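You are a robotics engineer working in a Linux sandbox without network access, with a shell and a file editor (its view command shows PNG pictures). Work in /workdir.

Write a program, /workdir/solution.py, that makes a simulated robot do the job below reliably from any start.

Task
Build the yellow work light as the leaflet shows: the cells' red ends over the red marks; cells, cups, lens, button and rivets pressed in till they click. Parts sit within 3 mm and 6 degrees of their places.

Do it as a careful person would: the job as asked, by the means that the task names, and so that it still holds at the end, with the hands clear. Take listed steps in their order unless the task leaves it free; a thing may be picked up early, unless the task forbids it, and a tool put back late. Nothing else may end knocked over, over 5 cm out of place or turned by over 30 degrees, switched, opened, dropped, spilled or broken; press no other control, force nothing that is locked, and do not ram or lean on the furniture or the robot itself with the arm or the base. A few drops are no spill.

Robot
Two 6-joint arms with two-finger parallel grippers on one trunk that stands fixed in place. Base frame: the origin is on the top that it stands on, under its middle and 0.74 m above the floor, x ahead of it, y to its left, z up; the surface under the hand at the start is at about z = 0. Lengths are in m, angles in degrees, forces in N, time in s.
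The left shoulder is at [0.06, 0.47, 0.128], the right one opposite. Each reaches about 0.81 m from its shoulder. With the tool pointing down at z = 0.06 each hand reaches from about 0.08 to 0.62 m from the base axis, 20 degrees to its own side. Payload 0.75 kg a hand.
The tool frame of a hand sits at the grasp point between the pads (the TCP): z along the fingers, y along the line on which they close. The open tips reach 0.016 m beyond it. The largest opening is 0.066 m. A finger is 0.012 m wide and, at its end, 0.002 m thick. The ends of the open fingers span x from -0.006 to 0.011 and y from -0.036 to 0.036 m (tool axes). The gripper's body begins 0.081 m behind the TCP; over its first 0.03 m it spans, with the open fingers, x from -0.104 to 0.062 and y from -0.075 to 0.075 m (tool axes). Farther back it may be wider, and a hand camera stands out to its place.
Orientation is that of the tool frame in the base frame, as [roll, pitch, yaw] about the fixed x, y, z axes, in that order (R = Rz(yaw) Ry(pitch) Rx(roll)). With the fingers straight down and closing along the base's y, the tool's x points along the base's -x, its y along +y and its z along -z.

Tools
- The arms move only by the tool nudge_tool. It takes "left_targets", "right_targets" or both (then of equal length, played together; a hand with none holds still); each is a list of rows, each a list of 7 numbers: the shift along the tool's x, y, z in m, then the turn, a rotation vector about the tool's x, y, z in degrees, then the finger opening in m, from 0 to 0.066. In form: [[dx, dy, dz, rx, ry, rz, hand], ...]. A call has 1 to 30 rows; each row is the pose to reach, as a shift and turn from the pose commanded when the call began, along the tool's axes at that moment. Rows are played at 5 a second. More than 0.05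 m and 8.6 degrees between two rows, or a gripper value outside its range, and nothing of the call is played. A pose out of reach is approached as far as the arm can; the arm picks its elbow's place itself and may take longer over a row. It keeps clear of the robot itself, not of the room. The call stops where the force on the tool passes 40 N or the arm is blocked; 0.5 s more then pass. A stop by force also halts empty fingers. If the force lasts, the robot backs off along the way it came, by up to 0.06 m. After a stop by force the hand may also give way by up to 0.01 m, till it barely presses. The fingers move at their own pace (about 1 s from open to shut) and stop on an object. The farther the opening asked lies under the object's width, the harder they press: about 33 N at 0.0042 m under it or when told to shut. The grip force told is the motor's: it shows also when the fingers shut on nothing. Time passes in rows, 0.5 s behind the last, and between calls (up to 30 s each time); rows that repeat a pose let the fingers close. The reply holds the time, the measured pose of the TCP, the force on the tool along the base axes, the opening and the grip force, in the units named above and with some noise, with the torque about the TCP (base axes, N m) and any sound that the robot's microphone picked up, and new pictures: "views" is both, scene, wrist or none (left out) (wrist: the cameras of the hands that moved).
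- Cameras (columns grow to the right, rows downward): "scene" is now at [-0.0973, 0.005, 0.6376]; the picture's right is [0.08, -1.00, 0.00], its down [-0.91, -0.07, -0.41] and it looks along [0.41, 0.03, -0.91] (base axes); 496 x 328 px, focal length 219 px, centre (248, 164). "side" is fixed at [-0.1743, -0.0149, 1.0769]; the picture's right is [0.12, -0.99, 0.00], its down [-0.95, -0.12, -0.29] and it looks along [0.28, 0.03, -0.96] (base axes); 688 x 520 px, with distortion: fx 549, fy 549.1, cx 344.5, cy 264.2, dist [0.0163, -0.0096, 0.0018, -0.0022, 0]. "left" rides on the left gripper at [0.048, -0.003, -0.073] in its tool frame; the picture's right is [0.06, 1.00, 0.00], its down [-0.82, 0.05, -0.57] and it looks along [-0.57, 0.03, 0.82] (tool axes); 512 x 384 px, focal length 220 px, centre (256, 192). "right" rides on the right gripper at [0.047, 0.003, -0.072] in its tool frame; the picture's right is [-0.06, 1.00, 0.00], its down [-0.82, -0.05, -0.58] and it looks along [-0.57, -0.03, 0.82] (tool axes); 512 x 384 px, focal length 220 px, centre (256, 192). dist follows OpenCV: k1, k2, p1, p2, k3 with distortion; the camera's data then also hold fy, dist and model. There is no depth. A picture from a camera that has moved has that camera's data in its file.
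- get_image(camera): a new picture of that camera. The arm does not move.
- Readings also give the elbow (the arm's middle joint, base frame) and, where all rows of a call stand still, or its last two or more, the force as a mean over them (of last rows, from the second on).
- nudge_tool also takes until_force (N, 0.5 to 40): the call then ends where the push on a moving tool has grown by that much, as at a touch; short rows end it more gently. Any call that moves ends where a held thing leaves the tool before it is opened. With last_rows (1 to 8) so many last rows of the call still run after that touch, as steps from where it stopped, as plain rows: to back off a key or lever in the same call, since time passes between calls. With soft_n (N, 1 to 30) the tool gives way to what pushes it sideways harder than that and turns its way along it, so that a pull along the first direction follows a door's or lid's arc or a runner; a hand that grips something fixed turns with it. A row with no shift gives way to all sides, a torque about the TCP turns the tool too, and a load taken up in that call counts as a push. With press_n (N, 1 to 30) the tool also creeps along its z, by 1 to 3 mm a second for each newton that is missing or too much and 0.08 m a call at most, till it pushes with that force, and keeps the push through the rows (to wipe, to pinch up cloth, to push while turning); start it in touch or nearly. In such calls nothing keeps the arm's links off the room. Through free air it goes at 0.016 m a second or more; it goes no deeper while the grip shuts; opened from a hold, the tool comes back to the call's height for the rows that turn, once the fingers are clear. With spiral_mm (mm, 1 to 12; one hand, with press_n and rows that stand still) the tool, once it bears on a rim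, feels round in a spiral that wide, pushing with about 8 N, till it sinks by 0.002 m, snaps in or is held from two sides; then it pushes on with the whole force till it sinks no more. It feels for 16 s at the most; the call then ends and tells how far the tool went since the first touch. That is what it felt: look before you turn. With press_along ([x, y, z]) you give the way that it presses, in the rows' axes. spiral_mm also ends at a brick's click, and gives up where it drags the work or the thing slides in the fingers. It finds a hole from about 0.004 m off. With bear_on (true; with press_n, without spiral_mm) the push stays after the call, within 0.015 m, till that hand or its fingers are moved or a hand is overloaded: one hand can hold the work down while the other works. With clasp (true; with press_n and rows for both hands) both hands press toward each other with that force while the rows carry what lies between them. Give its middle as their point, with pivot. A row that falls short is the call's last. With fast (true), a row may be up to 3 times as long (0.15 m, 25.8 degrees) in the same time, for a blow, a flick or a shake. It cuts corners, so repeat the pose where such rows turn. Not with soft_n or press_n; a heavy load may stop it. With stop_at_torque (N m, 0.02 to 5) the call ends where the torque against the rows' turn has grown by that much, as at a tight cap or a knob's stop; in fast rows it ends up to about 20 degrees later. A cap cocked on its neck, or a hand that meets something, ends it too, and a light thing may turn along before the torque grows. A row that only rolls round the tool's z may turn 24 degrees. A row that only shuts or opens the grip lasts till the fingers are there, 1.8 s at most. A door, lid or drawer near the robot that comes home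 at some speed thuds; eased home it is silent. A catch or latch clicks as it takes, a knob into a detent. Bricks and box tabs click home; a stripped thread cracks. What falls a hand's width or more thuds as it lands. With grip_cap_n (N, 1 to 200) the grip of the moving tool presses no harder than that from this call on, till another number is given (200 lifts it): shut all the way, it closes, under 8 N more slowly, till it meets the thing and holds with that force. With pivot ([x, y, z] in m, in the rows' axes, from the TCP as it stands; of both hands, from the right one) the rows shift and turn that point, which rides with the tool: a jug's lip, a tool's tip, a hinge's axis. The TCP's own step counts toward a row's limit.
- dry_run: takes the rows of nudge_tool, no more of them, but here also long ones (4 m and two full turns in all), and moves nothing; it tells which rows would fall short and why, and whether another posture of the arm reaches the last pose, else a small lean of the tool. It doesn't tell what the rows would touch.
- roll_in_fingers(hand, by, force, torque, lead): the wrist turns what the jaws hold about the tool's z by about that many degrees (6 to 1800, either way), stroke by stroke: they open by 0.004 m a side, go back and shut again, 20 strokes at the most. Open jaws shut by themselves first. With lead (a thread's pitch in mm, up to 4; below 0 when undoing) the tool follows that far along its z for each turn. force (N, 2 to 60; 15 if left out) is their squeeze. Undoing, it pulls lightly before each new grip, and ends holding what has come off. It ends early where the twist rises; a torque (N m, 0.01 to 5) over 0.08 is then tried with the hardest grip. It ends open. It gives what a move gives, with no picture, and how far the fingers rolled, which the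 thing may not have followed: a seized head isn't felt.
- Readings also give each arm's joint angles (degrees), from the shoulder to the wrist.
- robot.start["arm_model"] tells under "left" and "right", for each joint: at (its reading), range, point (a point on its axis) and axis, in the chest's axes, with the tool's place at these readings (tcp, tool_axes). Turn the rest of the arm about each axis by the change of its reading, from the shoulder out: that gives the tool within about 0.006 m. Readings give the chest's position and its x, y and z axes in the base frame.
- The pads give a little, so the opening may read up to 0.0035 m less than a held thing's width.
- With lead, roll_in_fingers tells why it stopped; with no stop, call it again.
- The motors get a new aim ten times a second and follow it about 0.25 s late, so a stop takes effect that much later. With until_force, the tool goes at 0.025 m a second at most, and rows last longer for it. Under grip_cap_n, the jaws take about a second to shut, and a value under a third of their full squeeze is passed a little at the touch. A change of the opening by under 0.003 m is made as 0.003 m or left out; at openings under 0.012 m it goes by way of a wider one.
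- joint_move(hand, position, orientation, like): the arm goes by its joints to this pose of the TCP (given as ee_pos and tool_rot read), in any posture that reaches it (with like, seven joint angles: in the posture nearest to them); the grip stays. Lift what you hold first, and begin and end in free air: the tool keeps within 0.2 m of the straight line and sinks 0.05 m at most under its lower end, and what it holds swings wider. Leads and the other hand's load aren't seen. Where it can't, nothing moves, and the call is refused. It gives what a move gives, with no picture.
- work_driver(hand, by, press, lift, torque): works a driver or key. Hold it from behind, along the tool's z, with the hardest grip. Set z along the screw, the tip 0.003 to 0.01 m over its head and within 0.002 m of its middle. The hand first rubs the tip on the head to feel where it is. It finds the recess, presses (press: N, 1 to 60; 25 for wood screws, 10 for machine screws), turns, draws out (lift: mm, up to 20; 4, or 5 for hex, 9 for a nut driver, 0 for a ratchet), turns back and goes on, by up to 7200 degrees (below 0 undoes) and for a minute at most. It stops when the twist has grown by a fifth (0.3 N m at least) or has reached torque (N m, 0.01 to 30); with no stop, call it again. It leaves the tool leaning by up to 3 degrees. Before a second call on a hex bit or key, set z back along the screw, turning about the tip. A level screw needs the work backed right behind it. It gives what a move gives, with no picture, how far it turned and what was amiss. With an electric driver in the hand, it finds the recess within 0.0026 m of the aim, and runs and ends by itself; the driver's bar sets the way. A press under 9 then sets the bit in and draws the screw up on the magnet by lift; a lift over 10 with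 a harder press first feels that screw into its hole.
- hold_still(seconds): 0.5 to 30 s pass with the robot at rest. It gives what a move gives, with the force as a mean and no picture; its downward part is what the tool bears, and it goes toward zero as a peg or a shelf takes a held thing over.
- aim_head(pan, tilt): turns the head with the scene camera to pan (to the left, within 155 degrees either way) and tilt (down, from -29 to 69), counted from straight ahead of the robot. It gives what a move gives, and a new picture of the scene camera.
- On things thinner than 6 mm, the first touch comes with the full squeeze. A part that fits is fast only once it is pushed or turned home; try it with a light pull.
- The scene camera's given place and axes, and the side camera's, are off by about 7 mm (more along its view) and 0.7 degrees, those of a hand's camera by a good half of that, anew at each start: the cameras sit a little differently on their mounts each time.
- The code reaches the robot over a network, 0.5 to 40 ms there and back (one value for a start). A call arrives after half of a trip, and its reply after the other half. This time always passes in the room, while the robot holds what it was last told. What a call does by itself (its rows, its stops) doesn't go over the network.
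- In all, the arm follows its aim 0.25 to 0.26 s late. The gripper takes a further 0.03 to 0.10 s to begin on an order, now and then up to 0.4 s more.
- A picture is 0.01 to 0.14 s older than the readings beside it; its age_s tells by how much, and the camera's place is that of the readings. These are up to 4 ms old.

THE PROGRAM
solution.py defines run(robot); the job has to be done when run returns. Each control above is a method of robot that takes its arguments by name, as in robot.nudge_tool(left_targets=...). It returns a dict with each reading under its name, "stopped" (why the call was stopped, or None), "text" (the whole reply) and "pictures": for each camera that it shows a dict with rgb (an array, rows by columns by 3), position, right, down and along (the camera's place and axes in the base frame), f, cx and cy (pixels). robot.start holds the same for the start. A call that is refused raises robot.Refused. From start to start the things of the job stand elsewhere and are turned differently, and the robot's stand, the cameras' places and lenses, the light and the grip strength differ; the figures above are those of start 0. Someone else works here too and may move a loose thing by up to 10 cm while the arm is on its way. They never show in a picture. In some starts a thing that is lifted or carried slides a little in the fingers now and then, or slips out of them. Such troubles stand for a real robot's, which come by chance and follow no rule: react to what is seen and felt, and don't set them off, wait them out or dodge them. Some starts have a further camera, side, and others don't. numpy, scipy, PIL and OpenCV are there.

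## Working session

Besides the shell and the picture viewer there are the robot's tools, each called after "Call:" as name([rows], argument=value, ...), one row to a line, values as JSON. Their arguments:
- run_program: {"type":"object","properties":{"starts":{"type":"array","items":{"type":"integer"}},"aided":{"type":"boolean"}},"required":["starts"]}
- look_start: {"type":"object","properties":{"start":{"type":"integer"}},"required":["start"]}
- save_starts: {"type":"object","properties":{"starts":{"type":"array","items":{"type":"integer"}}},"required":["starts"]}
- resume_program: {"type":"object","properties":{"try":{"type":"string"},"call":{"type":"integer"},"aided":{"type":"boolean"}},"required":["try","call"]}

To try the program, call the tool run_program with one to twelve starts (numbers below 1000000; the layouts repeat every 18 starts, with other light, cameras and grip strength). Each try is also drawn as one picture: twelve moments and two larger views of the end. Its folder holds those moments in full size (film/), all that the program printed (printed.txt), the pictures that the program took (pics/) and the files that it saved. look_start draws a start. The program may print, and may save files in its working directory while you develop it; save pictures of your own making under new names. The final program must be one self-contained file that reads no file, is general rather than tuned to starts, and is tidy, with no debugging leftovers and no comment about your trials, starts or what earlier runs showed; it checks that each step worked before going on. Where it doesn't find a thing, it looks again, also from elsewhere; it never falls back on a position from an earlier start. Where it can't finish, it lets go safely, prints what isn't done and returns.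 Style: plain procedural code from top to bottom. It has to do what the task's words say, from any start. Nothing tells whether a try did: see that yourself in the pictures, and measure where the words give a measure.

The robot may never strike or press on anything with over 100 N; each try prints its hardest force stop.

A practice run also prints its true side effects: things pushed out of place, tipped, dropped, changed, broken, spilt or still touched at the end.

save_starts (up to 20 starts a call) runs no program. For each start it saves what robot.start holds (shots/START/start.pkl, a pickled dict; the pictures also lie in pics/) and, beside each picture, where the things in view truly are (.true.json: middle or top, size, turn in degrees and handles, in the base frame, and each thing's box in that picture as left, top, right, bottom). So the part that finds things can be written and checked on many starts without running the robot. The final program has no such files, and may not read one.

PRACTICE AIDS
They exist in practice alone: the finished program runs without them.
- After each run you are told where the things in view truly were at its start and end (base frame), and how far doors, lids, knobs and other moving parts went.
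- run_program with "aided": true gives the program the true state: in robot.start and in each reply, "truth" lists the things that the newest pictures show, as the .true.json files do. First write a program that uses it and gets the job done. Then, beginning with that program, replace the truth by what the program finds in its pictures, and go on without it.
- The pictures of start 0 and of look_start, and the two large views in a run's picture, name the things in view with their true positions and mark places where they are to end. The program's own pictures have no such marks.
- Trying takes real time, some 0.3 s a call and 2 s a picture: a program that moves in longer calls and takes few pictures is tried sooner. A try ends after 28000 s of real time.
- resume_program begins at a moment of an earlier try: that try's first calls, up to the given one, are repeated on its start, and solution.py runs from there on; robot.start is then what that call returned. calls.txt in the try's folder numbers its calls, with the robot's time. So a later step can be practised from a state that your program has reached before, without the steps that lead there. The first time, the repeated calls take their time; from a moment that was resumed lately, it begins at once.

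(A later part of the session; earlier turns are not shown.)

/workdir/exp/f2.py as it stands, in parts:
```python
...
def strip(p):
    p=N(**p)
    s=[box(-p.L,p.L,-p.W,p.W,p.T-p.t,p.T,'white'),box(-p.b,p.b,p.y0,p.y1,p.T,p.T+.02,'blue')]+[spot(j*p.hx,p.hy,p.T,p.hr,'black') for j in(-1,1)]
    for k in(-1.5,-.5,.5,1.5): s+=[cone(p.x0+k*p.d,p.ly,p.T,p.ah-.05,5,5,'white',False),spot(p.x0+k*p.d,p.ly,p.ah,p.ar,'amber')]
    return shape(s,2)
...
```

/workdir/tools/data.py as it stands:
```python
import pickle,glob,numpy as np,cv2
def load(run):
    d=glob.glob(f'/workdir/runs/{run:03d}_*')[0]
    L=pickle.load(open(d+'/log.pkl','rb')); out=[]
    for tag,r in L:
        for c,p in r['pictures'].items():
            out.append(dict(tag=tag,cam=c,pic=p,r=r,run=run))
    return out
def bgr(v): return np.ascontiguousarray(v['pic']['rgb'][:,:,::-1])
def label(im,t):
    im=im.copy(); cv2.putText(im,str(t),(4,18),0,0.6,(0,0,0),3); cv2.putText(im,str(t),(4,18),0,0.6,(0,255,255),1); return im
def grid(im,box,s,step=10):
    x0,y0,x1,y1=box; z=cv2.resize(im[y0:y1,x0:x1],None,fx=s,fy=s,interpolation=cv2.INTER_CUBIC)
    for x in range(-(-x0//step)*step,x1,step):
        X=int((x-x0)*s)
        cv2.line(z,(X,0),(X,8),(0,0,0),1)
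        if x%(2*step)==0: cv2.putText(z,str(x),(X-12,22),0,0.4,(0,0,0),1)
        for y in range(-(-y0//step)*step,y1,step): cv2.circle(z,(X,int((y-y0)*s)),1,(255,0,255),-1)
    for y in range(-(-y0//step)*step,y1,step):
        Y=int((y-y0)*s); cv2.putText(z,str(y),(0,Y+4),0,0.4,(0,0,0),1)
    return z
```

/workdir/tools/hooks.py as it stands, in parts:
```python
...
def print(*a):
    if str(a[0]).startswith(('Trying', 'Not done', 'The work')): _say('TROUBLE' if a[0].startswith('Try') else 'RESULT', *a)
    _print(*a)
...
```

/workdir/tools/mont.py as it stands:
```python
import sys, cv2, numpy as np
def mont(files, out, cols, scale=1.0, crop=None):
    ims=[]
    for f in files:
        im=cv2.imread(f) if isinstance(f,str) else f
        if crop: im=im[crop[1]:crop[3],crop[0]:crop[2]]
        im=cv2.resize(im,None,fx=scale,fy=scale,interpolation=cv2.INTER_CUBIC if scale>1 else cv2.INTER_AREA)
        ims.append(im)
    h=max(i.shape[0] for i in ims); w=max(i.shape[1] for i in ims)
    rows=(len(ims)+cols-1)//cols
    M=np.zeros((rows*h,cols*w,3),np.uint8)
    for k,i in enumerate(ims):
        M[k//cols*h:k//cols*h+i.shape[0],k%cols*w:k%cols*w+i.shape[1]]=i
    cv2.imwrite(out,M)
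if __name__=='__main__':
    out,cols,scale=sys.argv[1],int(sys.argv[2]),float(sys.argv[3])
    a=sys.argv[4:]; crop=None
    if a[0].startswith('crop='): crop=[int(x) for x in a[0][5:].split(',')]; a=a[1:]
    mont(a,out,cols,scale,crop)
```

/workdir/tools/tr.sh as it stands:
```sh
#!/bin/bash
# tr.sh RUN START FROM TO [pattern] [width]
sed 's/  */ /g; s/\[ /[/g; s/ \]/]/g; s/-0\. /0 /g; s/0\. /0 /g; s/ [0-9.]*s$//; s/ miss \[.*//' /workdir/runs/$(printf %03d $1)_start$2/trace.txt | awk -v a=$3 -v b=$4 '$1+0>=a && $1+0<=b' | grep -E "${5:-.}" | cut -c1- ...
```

View /workdir/v/a.png

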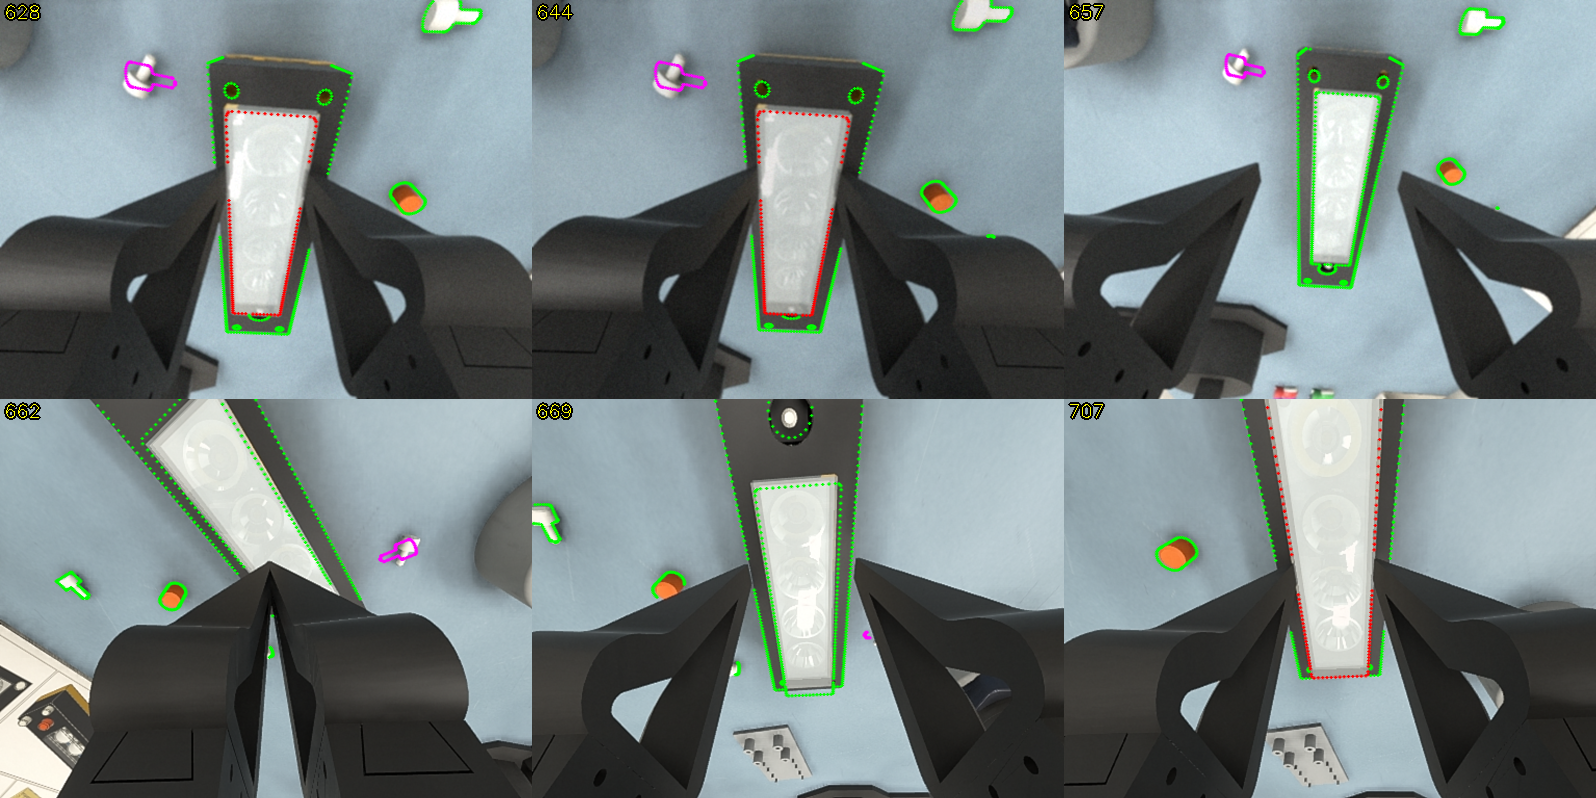

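```bash
cd /workdir && cat > /tmp/st.py <<'E'
import sys,glob,re
kind=sys.argv[2]
for f in sorted(glob.glob(f'/workdir/runs/{sys.argv[1]}_start*/trace.txt')):
    cur=None; out=[]
    for l in open(f):
        l=re.sub(r' +',' ',l.strip()).replace('[ ','[').replace(' ]',']')
        w=l.split(' ')
        if len(w)<3: continue
        if w[2]=='STEP': cur=w[4]; out.append('|') if cur==kind else None
        if cur!=kind: continue
        if w[2]=='hold':
            v=re.findall(r'-?\d+\.\d*',l.split('step')[1]); out.append(f"{w[0]}h{'' if w[3]=='True' else 'X'}({float(v[0]):.1f},{float(v[2]):.1f},{float(v[4]):.0f})")
        if w[2]=='sink':
            last=l.split(' miss')[0].split(' ')[-1]; out.append('s'+last.split(',')[-1])
        if w[2] in('press','tamp','feel','TROUBLE'): out.append(w[2][0].upper()+w[2][1])
        if 'snap' in l: out.append('*')
    print(f.split('start')[1][:-10],' '.join(out)[:int(sys.argv[3]) if len(sys.argv)>3 else 330])
E
python3 /tmp/st.py 018 lens; python3 /tmp/st.py 017 lens; python3 /tmp/st.py 018 cell; grep -h -A3 '"bar lens"' shots/0/pics/*scene.true.json | head -3 | cut -c1-100; python3 - <<'E'
import json,glob
for t in (lambda d:d['things'] if isinstance(d,dict) else d)(json.load(open(glob.glob('/workdir/shots/0/**/*scene*.true.json',recursive=True)[0]))): print(t['name'],t.get('size'))
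E
```

```text
44 | s0.7/4 408h(-1.2,-0.2,1) 413h(0.3,-0.4,0) s3.8/16 * Pr
45 | s-0.3/5 623h(-2.8,1.7,0) 628h(0.3,-0.9,0) s4.4/13 Pr 644h(-0.2,-0.1,1) s4.4/13 Fe Pr Ta | s0.1/5 TR | s0.3/5 TR | s-0.0/6 702h(-1.2,3.2,-1) 707h(0.2,0.3,0) s4.6/14 Pr 721h(-0.6,-0.3,-1) s4.4/16 Fe * Pr
46 | s-0.4/4 398h(-1.0,0.3,0) 403h(0.1,-0.2,0) s3.6/7 * Pr
47 | s-0.2/5 410h(-0.5,0.5,1) 415h(-1.5,0.1,1) s3.3/13 * Pr
48 
49 
50 | s0.2/4 338h(-2.4,3.0,-0) 343h(1.7,-3.4,1) s3.0/14 * Pr
51 | s-0.7/4 394h(-1.0,1.8,-0) 399h(0.2,-0.6,0) s5.0/11 Pr 414h(0.2,-0.2,-1) s4.5/11 Fe * Pr
52 | s0.4/4 380h(0.8,1.8,-1) 385h(0.0,-0.0,0) s3.9/12 Pr 399h(-0.1,0.1,0) s3.9/8 Pr Ta s15.8/16 * Pr
53 | s0.0/4 528h(-2.4,0.2,1) 533h(0.1,-0.6,0) s4.3/8 * Pr
54 
55 | s0.5/4 339h(-1.1,1.8,-0) 344h(-1.2,-2.1,1) s3.4/13 * Pr
36 | s-0.9/4 341h(-0.1,1.1,-0) 347h(-1.1,-0.0,0) s3.5/11 Pr 363h(0.0,-0.1,-0) s3.5/14 * Pr
37 
38 | TR | s-0.1/5 383h(-0.4,1.5,-0) 388h(-0.6,-0.6,0) s4.3/12 * Pr
39 | s0.6/5 369h(-4.3,0.8,1) 372h(-0.0,0.1,-0) s2.1/11 | s-0.4/4 394h(-3.9,3.4,-0) 399h(-0.9,-2.4,1) s4.0/14 Pr 415h(0.1,-0.2,-0) s3.7/14 Pr Ta s13.2/21 * Pr
40 | s-1.7/4 372h(0.1,2.6,-1) 377h(-1.1,-2.3,2) s4.6/12 Pr 394h(0.3,-0.3,-1) s4.4/15 Fe * Pr
41 | s-0.4/3 363h(0.0,1.1,-0) 369h(-1.3,-0.4,1) s4.0/10 Pr 385h(0.2,-0.3,-1) s4.2/8 Fe Pr Ta s13.7/14 * Pr
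42 | TR | s-0.6/4 349h(0.7,1.7,-1) 354h(-1.5,0.6,0) s4.6/14 Pr 370h(-1.1,0.2,-1) s4.4/14 Fe Pr Ta s12.6/16 Pr | s0.2/4 418h(-0.2,-0.0,-0) 424h(0.1,-0.5,0) s4.2/13 * Pr
43 | | | | | | |
44 | s0.1/4 153h(0.1,0.1,1) 158h(0.1,-0.2,0) * s1.9/9 | s-1.1/2 183h(0.4,0.7,2) 189h(0.1,-0.5,-0) s7.6/12 * Pr
45 | s-0.7/5 53h(-1.4,0.7,1) 59h(-0.2,0.6,-1) * s1.3/9 | s0.2/4 82h(-1.8,2.0,1) 88h(1.3,-1.1,-0) s13.2/8 97h(0.3,-0.5,-0) s8.0/12 Pr Ta s15.5/16 Pr | s0.1/5 147h(-0.1,0.2,1) 152h(-0.1,0.3,0) s10.2/22 Pr 166h(-1.5,-0.6,1) s10.6/20 Pr Ta s10.4/18 Pr | s0.5/6 211h(0.1,0.8,-1) 216h(0.8,-0.2,-2) s11.0/20 226h(-2.9,1.6,-0) s8.7/22 Pr Ta 
46 | s0.3/4 123h(0.4,0.1,2) 128h(0.1,-0.2,0) * s3.3/12 | s-0.0/5 155h(0.0,1.0,2) 161h(-0.0,-0.3,1) s6.9/12 * Pr
47 | s-0.6/6 133h(0.3,0.0,2) 138h(-0.1,0.1,0) * s3.4/13 | s-0.2/5 162h(-0.3,1.7,-0) 168h(0.4,-0.3,-0) * s2.6/10
48 | s-0.4/6 128h(0.1,0.6,1) 134h(0.4,-0.4,1) s3.9/8 * Pr | s-0.0/5 163h(4.1,3.3,2) 168h(-0.2,-0.0,-1) s14.8/14 180h(-5.0,0.5,-0) s13.2/15 Fe 194h(-1.0,2.8,1) s10.0/14 Pr Ta s14.8/10 Pr | s-0.1/5 239h(-1.8,1.2,0) 244h(-0.1,0.3,-1) s8.2/14 Pr 261h(0.5,-0.8,-1) s7.7/18 Pr Ta s15.9/12 Pr | s0.0/3 306h(0.1,-0.1,0) 311h(-0.2,1.7,4) s9.1
49 | s-0.8/6 113h(0.3,-1.1,1) 119h(-0.1,0.0,0) * s2.0/8 | s0.1/5 142h(-1.6,1.9,-0) 147h(2.2,-1.9,-0) s7.1/16 Pr 163h(-1.8,-2.0,-2) s8.0/17 Pr Ta s15.0/11 Pr | s-1.6/2 209h(-0.7,1.8,-0) TR 217h(-2.6,2.5,0) s1.2/8 TR TR TR TR TR TR TR
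50 | s-0.2/5 84h(-0.7,2.5,2) 89h(-0.1,0.0,0) * s2.8/13 | s0.4/5 112h(-0.4,0.1,1) 118h(-0.2,0.4,-0) * s2.2/11
51 | s-0.3/4 120h(-1.2,1.5,0) 127h(-0.1,0.3,-0) s5.2/11 * Pr | s0.6/4 155h(-1.5,2.0,0) 161h(-0.2,0.3,-0) * s0.7/9
52 | s0.1/10 115h(-0.1,0.2,-1) 120h(0.1,-0.2,0) * s2.2/11 | s0.7/4 141h(-0.4,2.8,2) 147h(-0.2,0.3,-0) s6.7/16 * Pr
53 | TR | TR | TR | TR | TR | s1.0/5 TR | s-0.8/6 202h(-0.7,2.9,2) 205h(-0.3,0.3,0) s1.1/10 | s0.7/5 226h(0.1,-0.1,-1) 231h(0.1,-0.0,-0) * s2.2/9 | s0.4/4 254h(0.2,-0.4,-1) 259h(-0.1,0.1,-0) * s1.0/9
54 | s0.7/5 91h(-0.0,0.8,1) 97h(0.1,-0.4,0) * s2.3/9 | s-0.3/5 119h(0.2,0.4,-1) 124h(0.0,-0.0,-0) s6.3/11 * Pr
55 | s0.2/5 82h(-0.2,1.0,2) 87h(-0.0,-0.1,0) * s1.6/15 | s0.0/4 107h(-1.1,1.6,-0) 113h(0.3,-0.2,-0) * s1.3/10
{"time_s": 0.0, "things": [{"name": "work light back", "centre": [0.325, -0.036, 0.022], "size": [0.
work light back [0.21, 0.056, 0.045]
switch board [0.028, 0.04, 0.024]
lamp strip [0.144, 0.048, 0.012]
work light front [0.21, 0.056, 0.034]
lithium cell [0.065, 0.018, 0.018]
lithium cell [0.065, 0.018, 0.018]
beam cup [0.03, 0.029, 0.016]
beam cup [0.03, 0.029, 0.016]
beam cup [0.03, 0.029, 0.016]
beam cup [0.03, 0.029, 0.016]
bar lens [0.142, 0.036, 0.011]
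rubber button [0.016, 0.016, 0.018]
push rivet [0.012, 0.012, 0.023]
push rivet [0.012, 0.012, 0.023]
push rivet [0.012, 0.012, 0.023]
push rivet [0.012, 0.012, 0.023]
```

```bash
cd /workdir && python3 /tmp/st.py 018 cup 400; python3 /tmp/st.py 018 rivet 420;  H=384 python3 tools/snap.py 18 49 1.04 211 215 229 231 233 235
```

```text
44 | s-0.8/4 267h(0.1,0.2,0) 272h(0.0,-0.1,0) s4.0/11 * Pr | s-0.3/6 293h(0.4,0.6,1) 298hX(-0.0,-0.0,-0) s3.7/16 * Pr | s0.0/5 321h(-0.2,0.4,1) 326hX(-0.0,-0.0,-0) s4.0/16 * Pr | s-0.5/5 349h(0.0,0.1,0) 354h(-0.1,-0.0,-0) s3.8/11 * Pr
45 | s0.1/6 480h(-0.4,0.4,1) 485h(-0.1,0.0,0) s2.9/16 * Pr | s0.1/5 507h(-0.4,0.3,0) 512hX(-0.0,-0.0,-0) s3.2/12 * Pr | s0.4/5 534h(-0.2,0.2,0) 540h(-0.1,0.0,0) s3.3/18 * Pr | s0.3/4 562h(-0.4,0.3,1) 568h(0.0,-0.2,-0) s3.7/15 * Pr
46 | s0.2/4 248h(0.0,0.3,0) 254h(0.1,-0.1,0) s3.6/11 * Pr | s-0.8/4 278h(0.1,0.3,0) 283hX(-0.0,-0.0,-0) s3.1/14 * Pr | s0.4/4 309h(-0.1,0.1,0) 314hX(-0.0,-0.0,-0) s3.1/14 * Pr | s-0.6/4 341h(-0.0,0.2,0) 346h(2.4,-0.8,-2) s3.9/14 * Pr
47 | s0.6/5 243h(-0.2,0.2,0) 248h(-0.1,-0.0,0) s3.4/10 * Pr | s-0.1/4 271h(-0.2,0.2,1) 276h(2.8,-0.1,-1) s5.1/13 Pr 290h(-0.4,-0.1,-0) s3.1/6 * Pr | s0.1/3 316h(0.2,0.3,0) 321h(-0.1,0.2,0) s3.7/12 * Pr | s-0.0/4 344h(-0.5,0.8,1) 350hX(-0.0,-0.0,-0) s3.6/10 * Pr
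48 
49 
50 | s-0.2/2 195h(0.1,-0.3,0) 200h(-0.0,-0.0,0) s3.4/13 * Pr | s-0.2/5 225h(0.1,0.0,0) 230hX(-0.0,-0.0,-0) s3.5/12 * Pr | s0.3/5 252h(0.4,0.1,0) 257h(0.0,0.0,0) s3.5/8 * Pr | s0.1/5 280h(-0.2,0.2,0) 285hX(-0.0,-0.0,-0) s3.6/14 * Pr
51 | s0.6/6 246h(-0.3,0.5,0) 251h(-0.1,-0.3,-0) s2.9/9 * Pr | s-0.8/5 279h(-0.3,0.5,1) 285hX(-0.0,-0.0,-0) s3.4/11 * Pr | s0.7/6 306h(-0.2,0.3,0) 311h(-0.0,0.3,0) s2.9/11 * Pr | s0.5/5 332h(-0.5,0.5,1) 337hX(-0.0,-0.0,-0) s3.8/14 * Pr
52 | s0.4/6 222h(-0.5,0.3,1) 227h(0.2,-0.2,-0) s3.7/12 * Pr | s0.7/4 249h(-0.2,0.1,0) 255hX(-0.0,-0.0,-0) s3.4/13 * Pr | s-0.2/5 278h(-0.3,0.4,0) 283h(2.3,0.3,-1) s2.4/12 * Pr | s-0.4/5 308h(0.0,0.1,0) 313h(-0.0,-0.2,-0) s4.1/14 * Pr
53 | s0.6/4 342h(-0.7,0.4,1) 347h(-0.1,-0.0,0) s4.2/12 * Pr | s0.3/4 372h(-0.5,0.6,1) 377hX(-0.0,-0.0,-0) s3.0/13 * Pr | s0.2/4 402h(0.3,0.0,0) 407h(-0.0,0.0,0) s2.8/11 Pr 424hX(-0.0,-0.0,-0) s2.7/12 Pr Ta s5.6/16 * Pr | s-0.7/3 463h(-0.2,0.7,1) 469hX(-0.0,-0.0,-0) s3.5/13 * Pr
54 | s-0.7/7 206h(-0.2,0.2,1) 212h(2.2,-0.4,-1) s4.2/12 * Pr | s-1.0/6 236h(0.2,-0.1,0) 241h(2.6,-0.1,-1) s2.4/14 * Pr | | s-0.9/4 273h(-0.4,0.6,1) 278hX(-0.0,-0.0,-0) s2.9/9 * Pr | | | | | | | | |
55 | s1.0/6 194h(-0.2,-0.0,0) 199h(0.4,-0.5,-0) s4.0/8 * Pr | s0.0/6 225h(0.0,0.4,0) 230h(0.1,-0.0,-0) s3.7/12 * Pr | s0.4/5 253h(-0.1,0.4,0) 258hX(-0.0,-0.0,-0) s3.3/10 * Pr | s0.1/4 279h(-0.3,0.3,1) 284h(1.8,-1.8,-2) s4.9/14 * Pr
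44 | s-0.1/5 499h(-0.3,-0.0,0) 505h(-0.5,-0.1,0) s-0.1/4 Ta s11.5/15 * Pr | s0.1/6 541h(-0.5,0.1,0) 547h(0.5,-0.4,1) s0.5/4 Ta s10.6/15 * Pr | s0.0/6 583h(-0.3,-0.1,-0) 589h(0.3,-0.4,1) s2.0/8 Ta s9.2/15 * Pr | s-0.6/4 623h(-0.1,0.2,0) 631h(0.2,0.0,-0) s1.0/11 Ta * s10.4/17
45 | s0.2/5 776h(-0.9,0.3,0) 779h(-0.1,0.0,-0) s1.4/7 | s-0.5/2 801h(-0.3,0.2,1) 807h(0.4,0.2,-0) s11.1/12 816h(0.0,0.3,-0) s-0.3/4 Ta s9.8/16 * Pr | s-1.4/4 848h(-0.2,0.3,0) 853hX(-0.0,-0.0,-0) s9.2/11 862hX(-0.0,-0.0,-0) s5.6/11 Fe Ta s12.9/16 * Pr | s-0.5/6 897h(-0.3,0.2,0) 903h(0.2,-0.2,0) s0.4/6 Ta * s9.6/24 | s0.3/5 932h(-0.1,0.0,-0) 937hX(-0.0,-0.0,-0) s0.7/4 Ta * s9.8/23
46 | s0.1/4 461h(-0.5,0.4,1) 467h(0.3,0.1,-0) s-0.7/5 Ta * s10.9/17 | s-2.1/3 501h(0.3,0.2,0) 507h(-0.4,0.3,-0) s11.3/10 518h(-0.1,0.3,-0) s11.4/11 Fe Ta s12.4/19 * Pr | s-1.4/3 554h(-0.7,0.3,1) 559h(0.4,0.1,-0) s0.4/4 Ta s10.5/17 * Pr | s0.2/4 591h(0.3,0.4,-0) 596h(-0.1,-0.0,0) s5.4/11 607h(-0.0,0.0,0) s9.0/12 Fe Ta s11.2/16 * Pr
47 | s0.6/4 475h(-0.3,0.2,0) 479h(0.0,-0.1,-0) s1.7/13 | s-0.3/4 500h(-0.5,0.3,1) 506h(0.4,0.1,-0) s-0.1/5 Ta s11.5/15 * Pr | s0.2/4 538h(-0.3,0.2,0) 544h(0.3,0.2,-0) s10.9/14 553h(0.3,0.1,-0) s0.4/5 Ta * s10.8/20 | s-0.4/6 582h(0.4,0.4,0) 587h(-0.5,0.3,-0) s0.2/4 Ta * s8.3/14 | s-0.1/4 617h(0.0,0.4,0) 622h(-0.1,-0.0,0) s-0.8/4 Ta s12.7/5 * Pr
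48 
49 
50 | s0.5/6 475h(0.4,0.2,0) 481h(1.1,0.3,-0) s12.9/11 490h(0.0,0.0,-0) s13.6/8 Fe Ta s11.2/14 * Pr | s-0.1/5 524h(-0.5,1.2,1) 526h(-0.2,0.5,0) s0.5/8 | s-0.3/4 546h(0.7,0.2,-0) 552h(-0.4,-0.1,0) s13.6/10 563h(-0.0,-0.0,-0) s14.4/11 Fe Ta s10.6/16 * Pr | s-0.3/5 594h(0.1,0.3,0) 600h(-0.1,0.1,-0) s11.4/14 610h(-0.0,0.5,-1) s-0.2/5 Ta s12.4/18 * Pr | s-1.0/5 642h(-0.0,0.3,0) 648h(-0.1,0.2,-0) s0.5/6 Ta s12.2/18 * Pr
51 | s-0.8/3 476h(-0.1,0.1,0) 482h(0.4,0.0,-0) s5.9/12 492h(0.1,-0.2,0) s0.2/5 Ta s13.1/16 * Pr | TR | s0.4/5 541h(-0.2,0.4,0) 543h(-0.3,0.7,0) s0.4/8 | s0.6/4 566h(-0.3,0.5,0) 572hX(-0.0,-0.0,-0) s12.1/13 581hX(-0.0,-0.0,-0) s11.8/11 Fe Ta s8.3/15 * Pr | s0.0/5 617h(0.2,0.2,-0) 624h(-0.2,-0.0,-0) s12.9/13 633h(0.0,0.0,-0) s11.9/15 Fe Ta s11.9/20 * Pr | TR | TR | TR | TR | TR | s0.5/4 745h(0.3,0.3,0) 747h(-1.0,0.4,1) s1
52 | s-0.2/5 466h(0.4,0.1,-0) 474h(-0.4,0.2,-0) s0.4/7 Ta s11.5/18 * Pr | s-0.5/5 509h(0.7,0.7,0) 517h(-0.2,0.0,-0) s0.2/8 Ta * s10.6/19 | s-0.1/5 548h(-0.5,-0.1,0) 554h(0.5,0.1,-0) s13.7/8 562h(-0.0,0.0,-0) s1.6/6 Ta s10.4/13 * Pr | s-0.2/4 595h(0.5,0.3,0) 601h(-0.8,-0.2,0) s13.8/11 612h(-0.0,0.0,-0) s14.4/8 Fe 625h(0.6,0.5,-1) s13.9/10 634h(-0.0,0.3,-0) s13.2/8 Fe 645h(1.5,0.0,0) s11.8/10 655h(0.1,-0.3,0) s12.2/11 Fe 
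53 | s0.2/4 592h(-0.7,-0.0,0) 598h(0.3,0.0,0) s-0.5/5 Ta s12.9/17 * Pr | s0.6/5 632h(-0.4,-0.0,-0) 638h(0.5,-0.5,1) s0.5/4 Ta s10.4/14 * Pr | s0.6/5 670h(-0.3,0.2,0) 673h(-0.1,0.5,-0) s0.8/11 | s-0.8/4 692h(-0.8,0.3,1) 698h(0.2,0.1,-0) s-0.2/5 Ta s11.6/16 * Pr | s-0.6/4 734h(-0.3,0.4,1) 740h(0.6,-0.0,0) s9.5/15 751h(0.0,0.5,-1) s-0.2/6 Ta * s11.0/18
54 
55 | s-0.1/5 401h(0.0,0.4,0) 407h(-0.0,-0.0,-0) s0.0/4 Ta * s10.9/23 | s0.2/3 434h(-0.1,-0.2,-0) 439h(0.1,0.0,0) s0.6/4 Ta s10.3/21 * Pr | s0.6/5 472h(0.4,0.2,-0) 478h(-0.1,-0.0,0) s-0.4/5 Ta s10.8/15 * Pr | s-0.3/4 509h(-0.1,-0.1,-0) 515h(-0.2,-0.0,-0) s0.7/4 Ta s11.4/14 * Pr
```

View /workdir/v/a.png

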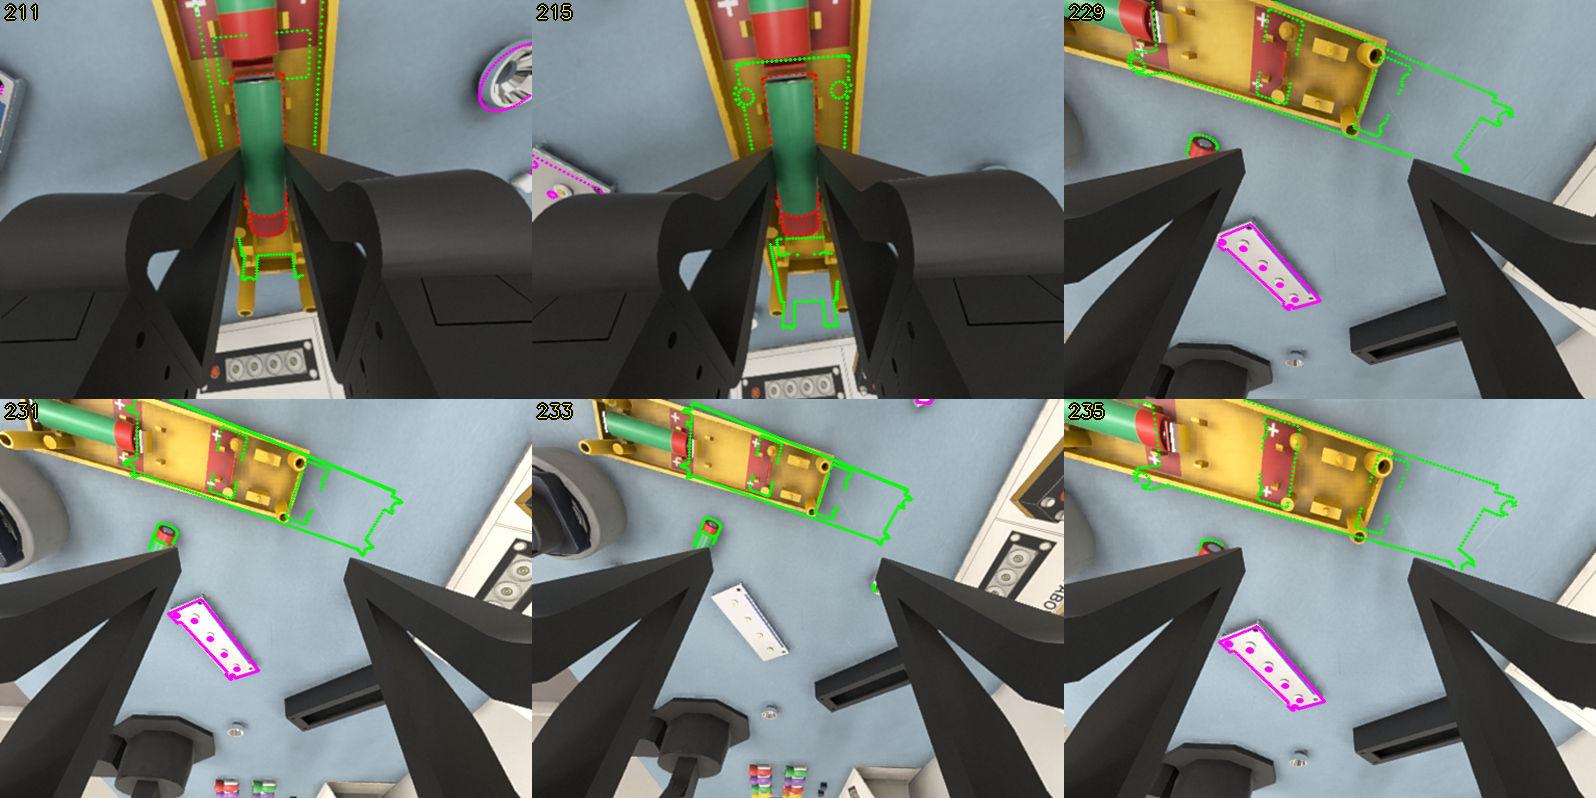

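```bash
cd /workdir && tools/tr.sh 18 52 585 720 "plan|sink|feel|TEXT|align|sight|track|tamp" 190; tools/tr.sh 18 50 465 580 "plan|sink|feel|TEXT|align|sight|track" 190
```

```text
585 1046 plan rivet cost 11.0 left open 23.2 tool [398.1 331.5 19.8 -180 30 71.8] -> [346.2 43. 58.2 179.8 -60.2 -119.2]
589 1056 align 1 from [-0.8 -3.5 0.1 0.1 0 0.3] to [0.8 0.4 -0.3 0 -0.1 -0.1] trim [0 -5 9 -11 4 -3]
592 1060 sink -0.0,1.3,11.1/4 0.5,0.9,5.1/4 -0.2,1.2,-0.2/4
598 1072 sight [30 0.] doubt 0.67 foreseen 0.53
601 1077 track [-0.9 -0.1 -0.8 0.3 0.3 -0.]
604 1085 align 3 from [0.2 0.9 -0.8 -0.4 0 0.1] to [-0.1 0.2 0.1 -0.1 -0.2 0.1] trim [1 6 -23 -29 18 -14]
606 1087 sink 0.2,-1.4,13.9/10 0.4,-1.7,13.8/11
609 1091 sight [30 -0.] doubt 0.65 foreseen 0.50
612 1096 track [-0.6 -0.6 -0.9 0.4 0.2 0.1]
615 1104 align 3 from [0 1.2 -0.7 0 -0.2 -0.4] to [0.4 -0.7 -0.5 0.2 0 -0.1] trim [13 -4 -11 -33 31 14]
616 1105 sink 0.7,-1.4,14.4/8
617 1122 TEXT the left tool went since the first touch: [-0.0046, 0.0022, -0.0014]
617 1122 feel moved [-4.7 2. -1.1 -1.3 -0.2 0.4] F [1.2 -0.2 9.6]
622 1128 sight [30 0.] doubt 0.66 foreseen 0.50
625 1133 track [-0.4 -0.3 -1.4 0.1 0.2 -0.]
626 1136 align 1 from [0 0.6 -0.5 0.9 -0.7 -0.4] to [0.2 -0.2 -0.5 0 -0.3 0.2] trim [8 -10 9 -41 22 5]
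628 1138 sink 1.1,-0.8,13.9/9 1.3,-1.1,13.9/10
631 1142 sight [30 0.] doubt 0.65 foreseen 0.52
634 1148 track [-0.3 -0.4 -1. 0.2 0.3 -0.1]
635 1150 align 1 from [-0.6 1.2 -1.2 0.5 -0.7 -0.3] to [-0.2 0.1 -1.2 0.1 0 0.3] trim [1 -17 2 -32 13 -7]
636 1151 sink 0.7,-1.3,13.2/8
637 1168 TEXT the left tool went since the first touch: [0.0022, 0.0035, -0.0036]
637 1168 feel moved [2.7 3.1 -3.3 -0.9 0.1 2.9] F [1.8 0.4 9.6]
642 1174 sight [31. -0.] doubt 0.65 foreseen 0.54
645 1180 track [-0.2 -0.5 -1.2 0.1 0.3 0.1]
647 1185 align 2 from [1.1 1.1 -0.4 0.2 -0.3 -0.] to [0.5 -0.2 1.6 0 -0.1 -0.] trim [-1 -8 4 -43 13 11]
649 1188 sink -0.0,-0.1,11.8/5 0.6,-1.0,11.8/10
652 1191 sight [31. 1.] doubt 0.66 foreseen 0.51
655 1197 track [-0.5 -0.3 -0.7 0 0.2 0.]
656 1199 align 1 from [1.1 0.1 -0.9 -0.1 0 -0.4] to [0 0.5 0 0.2 -0.1 -0.2] trim [-2 -17 26 -56 -17 9]
658 1202 sink 0.7,-0.6,12.2/6 1.3,-1.4,12.2/11
659 1213 TEXT the left tool went since the first touch: [0.0027, 0.0033, -0.0072] | stopped in row 2 (left hand): it sank and bears again, or is held from two sides; the commanded pose is no
659 1213 feel moved [3.3 3.1 -7.1 -0.2 0 3.1] F [2.1 1.9 9.7]
663 1218 track [0.1 -0.5 0.1 0.1 0.2 -0.5]
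663 1218 tamp back [0.239, 0.031, 0.022] -16.0 | lens[-17.7 0.1 51.] y179 t0; button[74. -0.6 49.] y-119 t0; rivet[96. -19.3 46.] y47 t0; rivet[-95.7 -18.1 46.] y136 t0; rivet[-95.3 20.5 46.
669 1229 align 0 from [0.1 0.2 -1.5 -0.2 0.1 0.1] to [0.1 0.2 -1.5 -0.2 0.1 0.1] trim [-6 6 -31 11 33 -1]
672 1233 sink -0.8,1.3,11.1/0 -0.1,-0.2,6.2/5 -0.1,-0.4,-0.7/4
677 1239 TEXT stopped in row 3 (left hand): the force on the tool passed its limit at 41 N (the readings are from after the stop); the commanded pose is now the measured one
692 1268 plan rivet cost 13.4 left open 16.2 tool [313.8 96. 19.8 180 30 -31.7] -> [340.8 39.5 58.8 -179.9 -59.6 -91.1]
697 1282 align 1 from [0.1 1.3 -1.3 0.1 0 -0.7] to [-0.8 0 -0.7 0.2 0.1 0.1] trim [-2 -22 10 -4 -4 6]
700 1286 sink -0.4,0.9,9.5/3 0.5,-0.0,4.8/4 0.4,-0.4,0.5/4
707 1300 sight [32. 0.] doubt 0.91 foreseen 0.70
710 1306 track [-0.7 -0.5 -1.1 0 0.3 0.2]
712 1311 align 2 from [1.6 0.9 -0.6 0.8 -0.5 0.1] to [0.5 -0.1 0.4 0 -0.2 0.1] trim [-3 -13 1 6 17 -42]
715 1315 sink -0.0,1.2,8.5/3 -0.3,0.6,1.8/4 0.2,0.3,0.2/4
719 1320 track [0.4 0.2 -0.4 -0.2 0.1 0.2]
719 1320 tamp back [0.239, 0.031, 0.022] -16.0 | button[74. -0.6 49.] y-119 t0; rivet[96. -19.3 46.] y47 t0; rivet[96.4 19.3 47.] y-120 t0; rivet[-95.7 -18.1 46.] y136 t0; rivet[-96.3 20.2 4
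465 834 plan rivet cost 16.3 left open 23.2 tool [191.2 237.7 26. 180 30 84.8] -> [341.2 39.5 58.8 179.8 -58.6 -119.3]
469 843 align 1 from [0.9 -2.8 -0.2 0 -0.5 -1.2] to [-0.2 -0.3 0.6 0.2 0.4 -0.2] trim [-5 -9 26 -36 -30 -7]
472 847 sink 0.4,-0.1,12.9/6 0.8,-0.2,6.3/5 2.4,0.6,0.5/6
478 857 sight [49. -1.] doubt 0.66 foreseen 0.44
481 863 track [0.6 0.1 -0.4 -0.6 -0.1 0.]
482 865 align 1 from [0.6 -0.3 -0.5 -0.1 -0.1 -0.] to [0 0.4 -0.8 0.1 -0.3 -0.2] trim [3 -9 2 -20 19 -10]
484 868 sink 0.1,0.1,13.2/9 0.7,-0.1,12.9/11
487 872 sight [47. -1.] doubt 0.77 foreseen 0.45
490 877 track [1.3 0.6 -0.8 -0.6 -0.1 0.1]
492 882 align 2 from [1.3 2. -2.2 -0.2 0.1 0.] to [-0.2 -0.3 -0.8 0.2 0.1 0.] trim [5 -18 -5 -16 19 -7]
493 883 sink 0.3,-0.7,13.6/8
494 888 TEXT the left tool went since the first touch: [0.0009, 0.0014, -0.0124] | stopped in row 2 (left hand): it sank and bears again, or is held from two sides; the commanded pose is now
494 888 feel moved [0.7 1.4 -12.2 -0.6 -0.1 0.1] F [-0.3 1.7 8.3]
498 893 track [-0.5 0.1 -0.3 -0.1 0 -0.2]
504 904 align 0 from [-0.6 -0.2 -1.7 -0.1 0 -0.2] to [-0.6 -0.2 -1.7 -0.1 0 -0.2] trim [3 3 -28 3 30 -10]
507 908 sink 0.1,-0.0,14.4/5 0.5,0.2,11.4/6 0.6,-0.0,11.2/14
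509 910 TEXT heard: snap
514 918 plan rivet cost inf
514 918 plan rivet cost 2.5 left open 23.2 tool [404.8 271.5 17.8 180 0 -171.8] -> [413. 281.8 17.8 180 0 -150.]
517 927 align 0 from [0.8 0.3 -0.7 -0.1 0.1 -0.] to [0.8 0.3 -0.7 -0.1 0.1 -0.] trim [1 -3 -5 4 9 -15]
521 933 sink 0.3,0.6,13.4/5 0.6,0.3,7.6/4 0.5,0.5,1.7/5 0.4,0.6,-0.1/5
529 944 sink 0.6,-0.0,5.5/5 0.1,-0.1,0.5/8
535 952 plan rivet cost 15.8 left open 23.2 tool [415.4 284.5 19.1 -180 45. 30.2] -> [338.6 -3.9 59.4 178.6 -44.7 -148.9]
540 966 align 1 from [-3.2 -1.2 -1.3 0.2 -0.2 -0.6] to [0.6 0.9 -0.6 -0.1 -0.1 -0.] trim [-3 -11 6 -23 18 -19]
543 970 sink 0.2,0.4,9.8/4 0.3,0.3,4.0/5 0.5,0.3,-0.3/4
549 982 sight [7. 1.] doubt 0.64 foreseen 0.51
552 988 track [0.7 -0.1 -0.2 -0.1 -0.1 0.]
555 995 align 3 from [1.6 1.1 -2.2 0.3 -0.3 0.1] to [0 0.1 1.7 -0.1 -0.2 -0.] trim [3 0 -42 -39 28 -25]
557 998 sink 0.2,-0.6,13.8/7 0.6,-1.0,13.6/10
560 1001 sight [8. 0.] doubt 0.77 foreseen 0.49
563 1007 track [1.5 -0.2 -0.7 -0.1 0 0.]
564 1010 align 1 from [2.1 0.2 -2.5 0.2 -0.3 0.1] to [-0.1 -0.2 -0.3 0.2 0 -0.2] trim [5 -17 7 -34 7 2]
565 1011 sink 0.1,-0.3,14.4/11
566 1015 TEXT the left tool went since the first touch: [0.0031, 0.0004, -0.0128] | stopped in row 2 (left hand): it sank and bears again, or is held from two sides; the commanded pose is no
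566 1015 feel moved [3.1 0.1 -12.4 -0.2 0.3 0.4] F [2.6 -1.1 8.3]
570 1020 track [-0.8 0.1 0.3 -0.1 0 0.]
575 1030 align 0 from [0.3 0.4 -3.5 0.1 0.3 -0.2] to [0.3 0.4 -3.5 0.1 0.3 -0.2] trim [-10 -18 -14 18 16 -25]
578 1034 sink 0.5,1.1,12.3/5 1.3,-0.2,10.7/14 1.6,-0.5,10.6/16
579 1035 TEXT heard: snap
```

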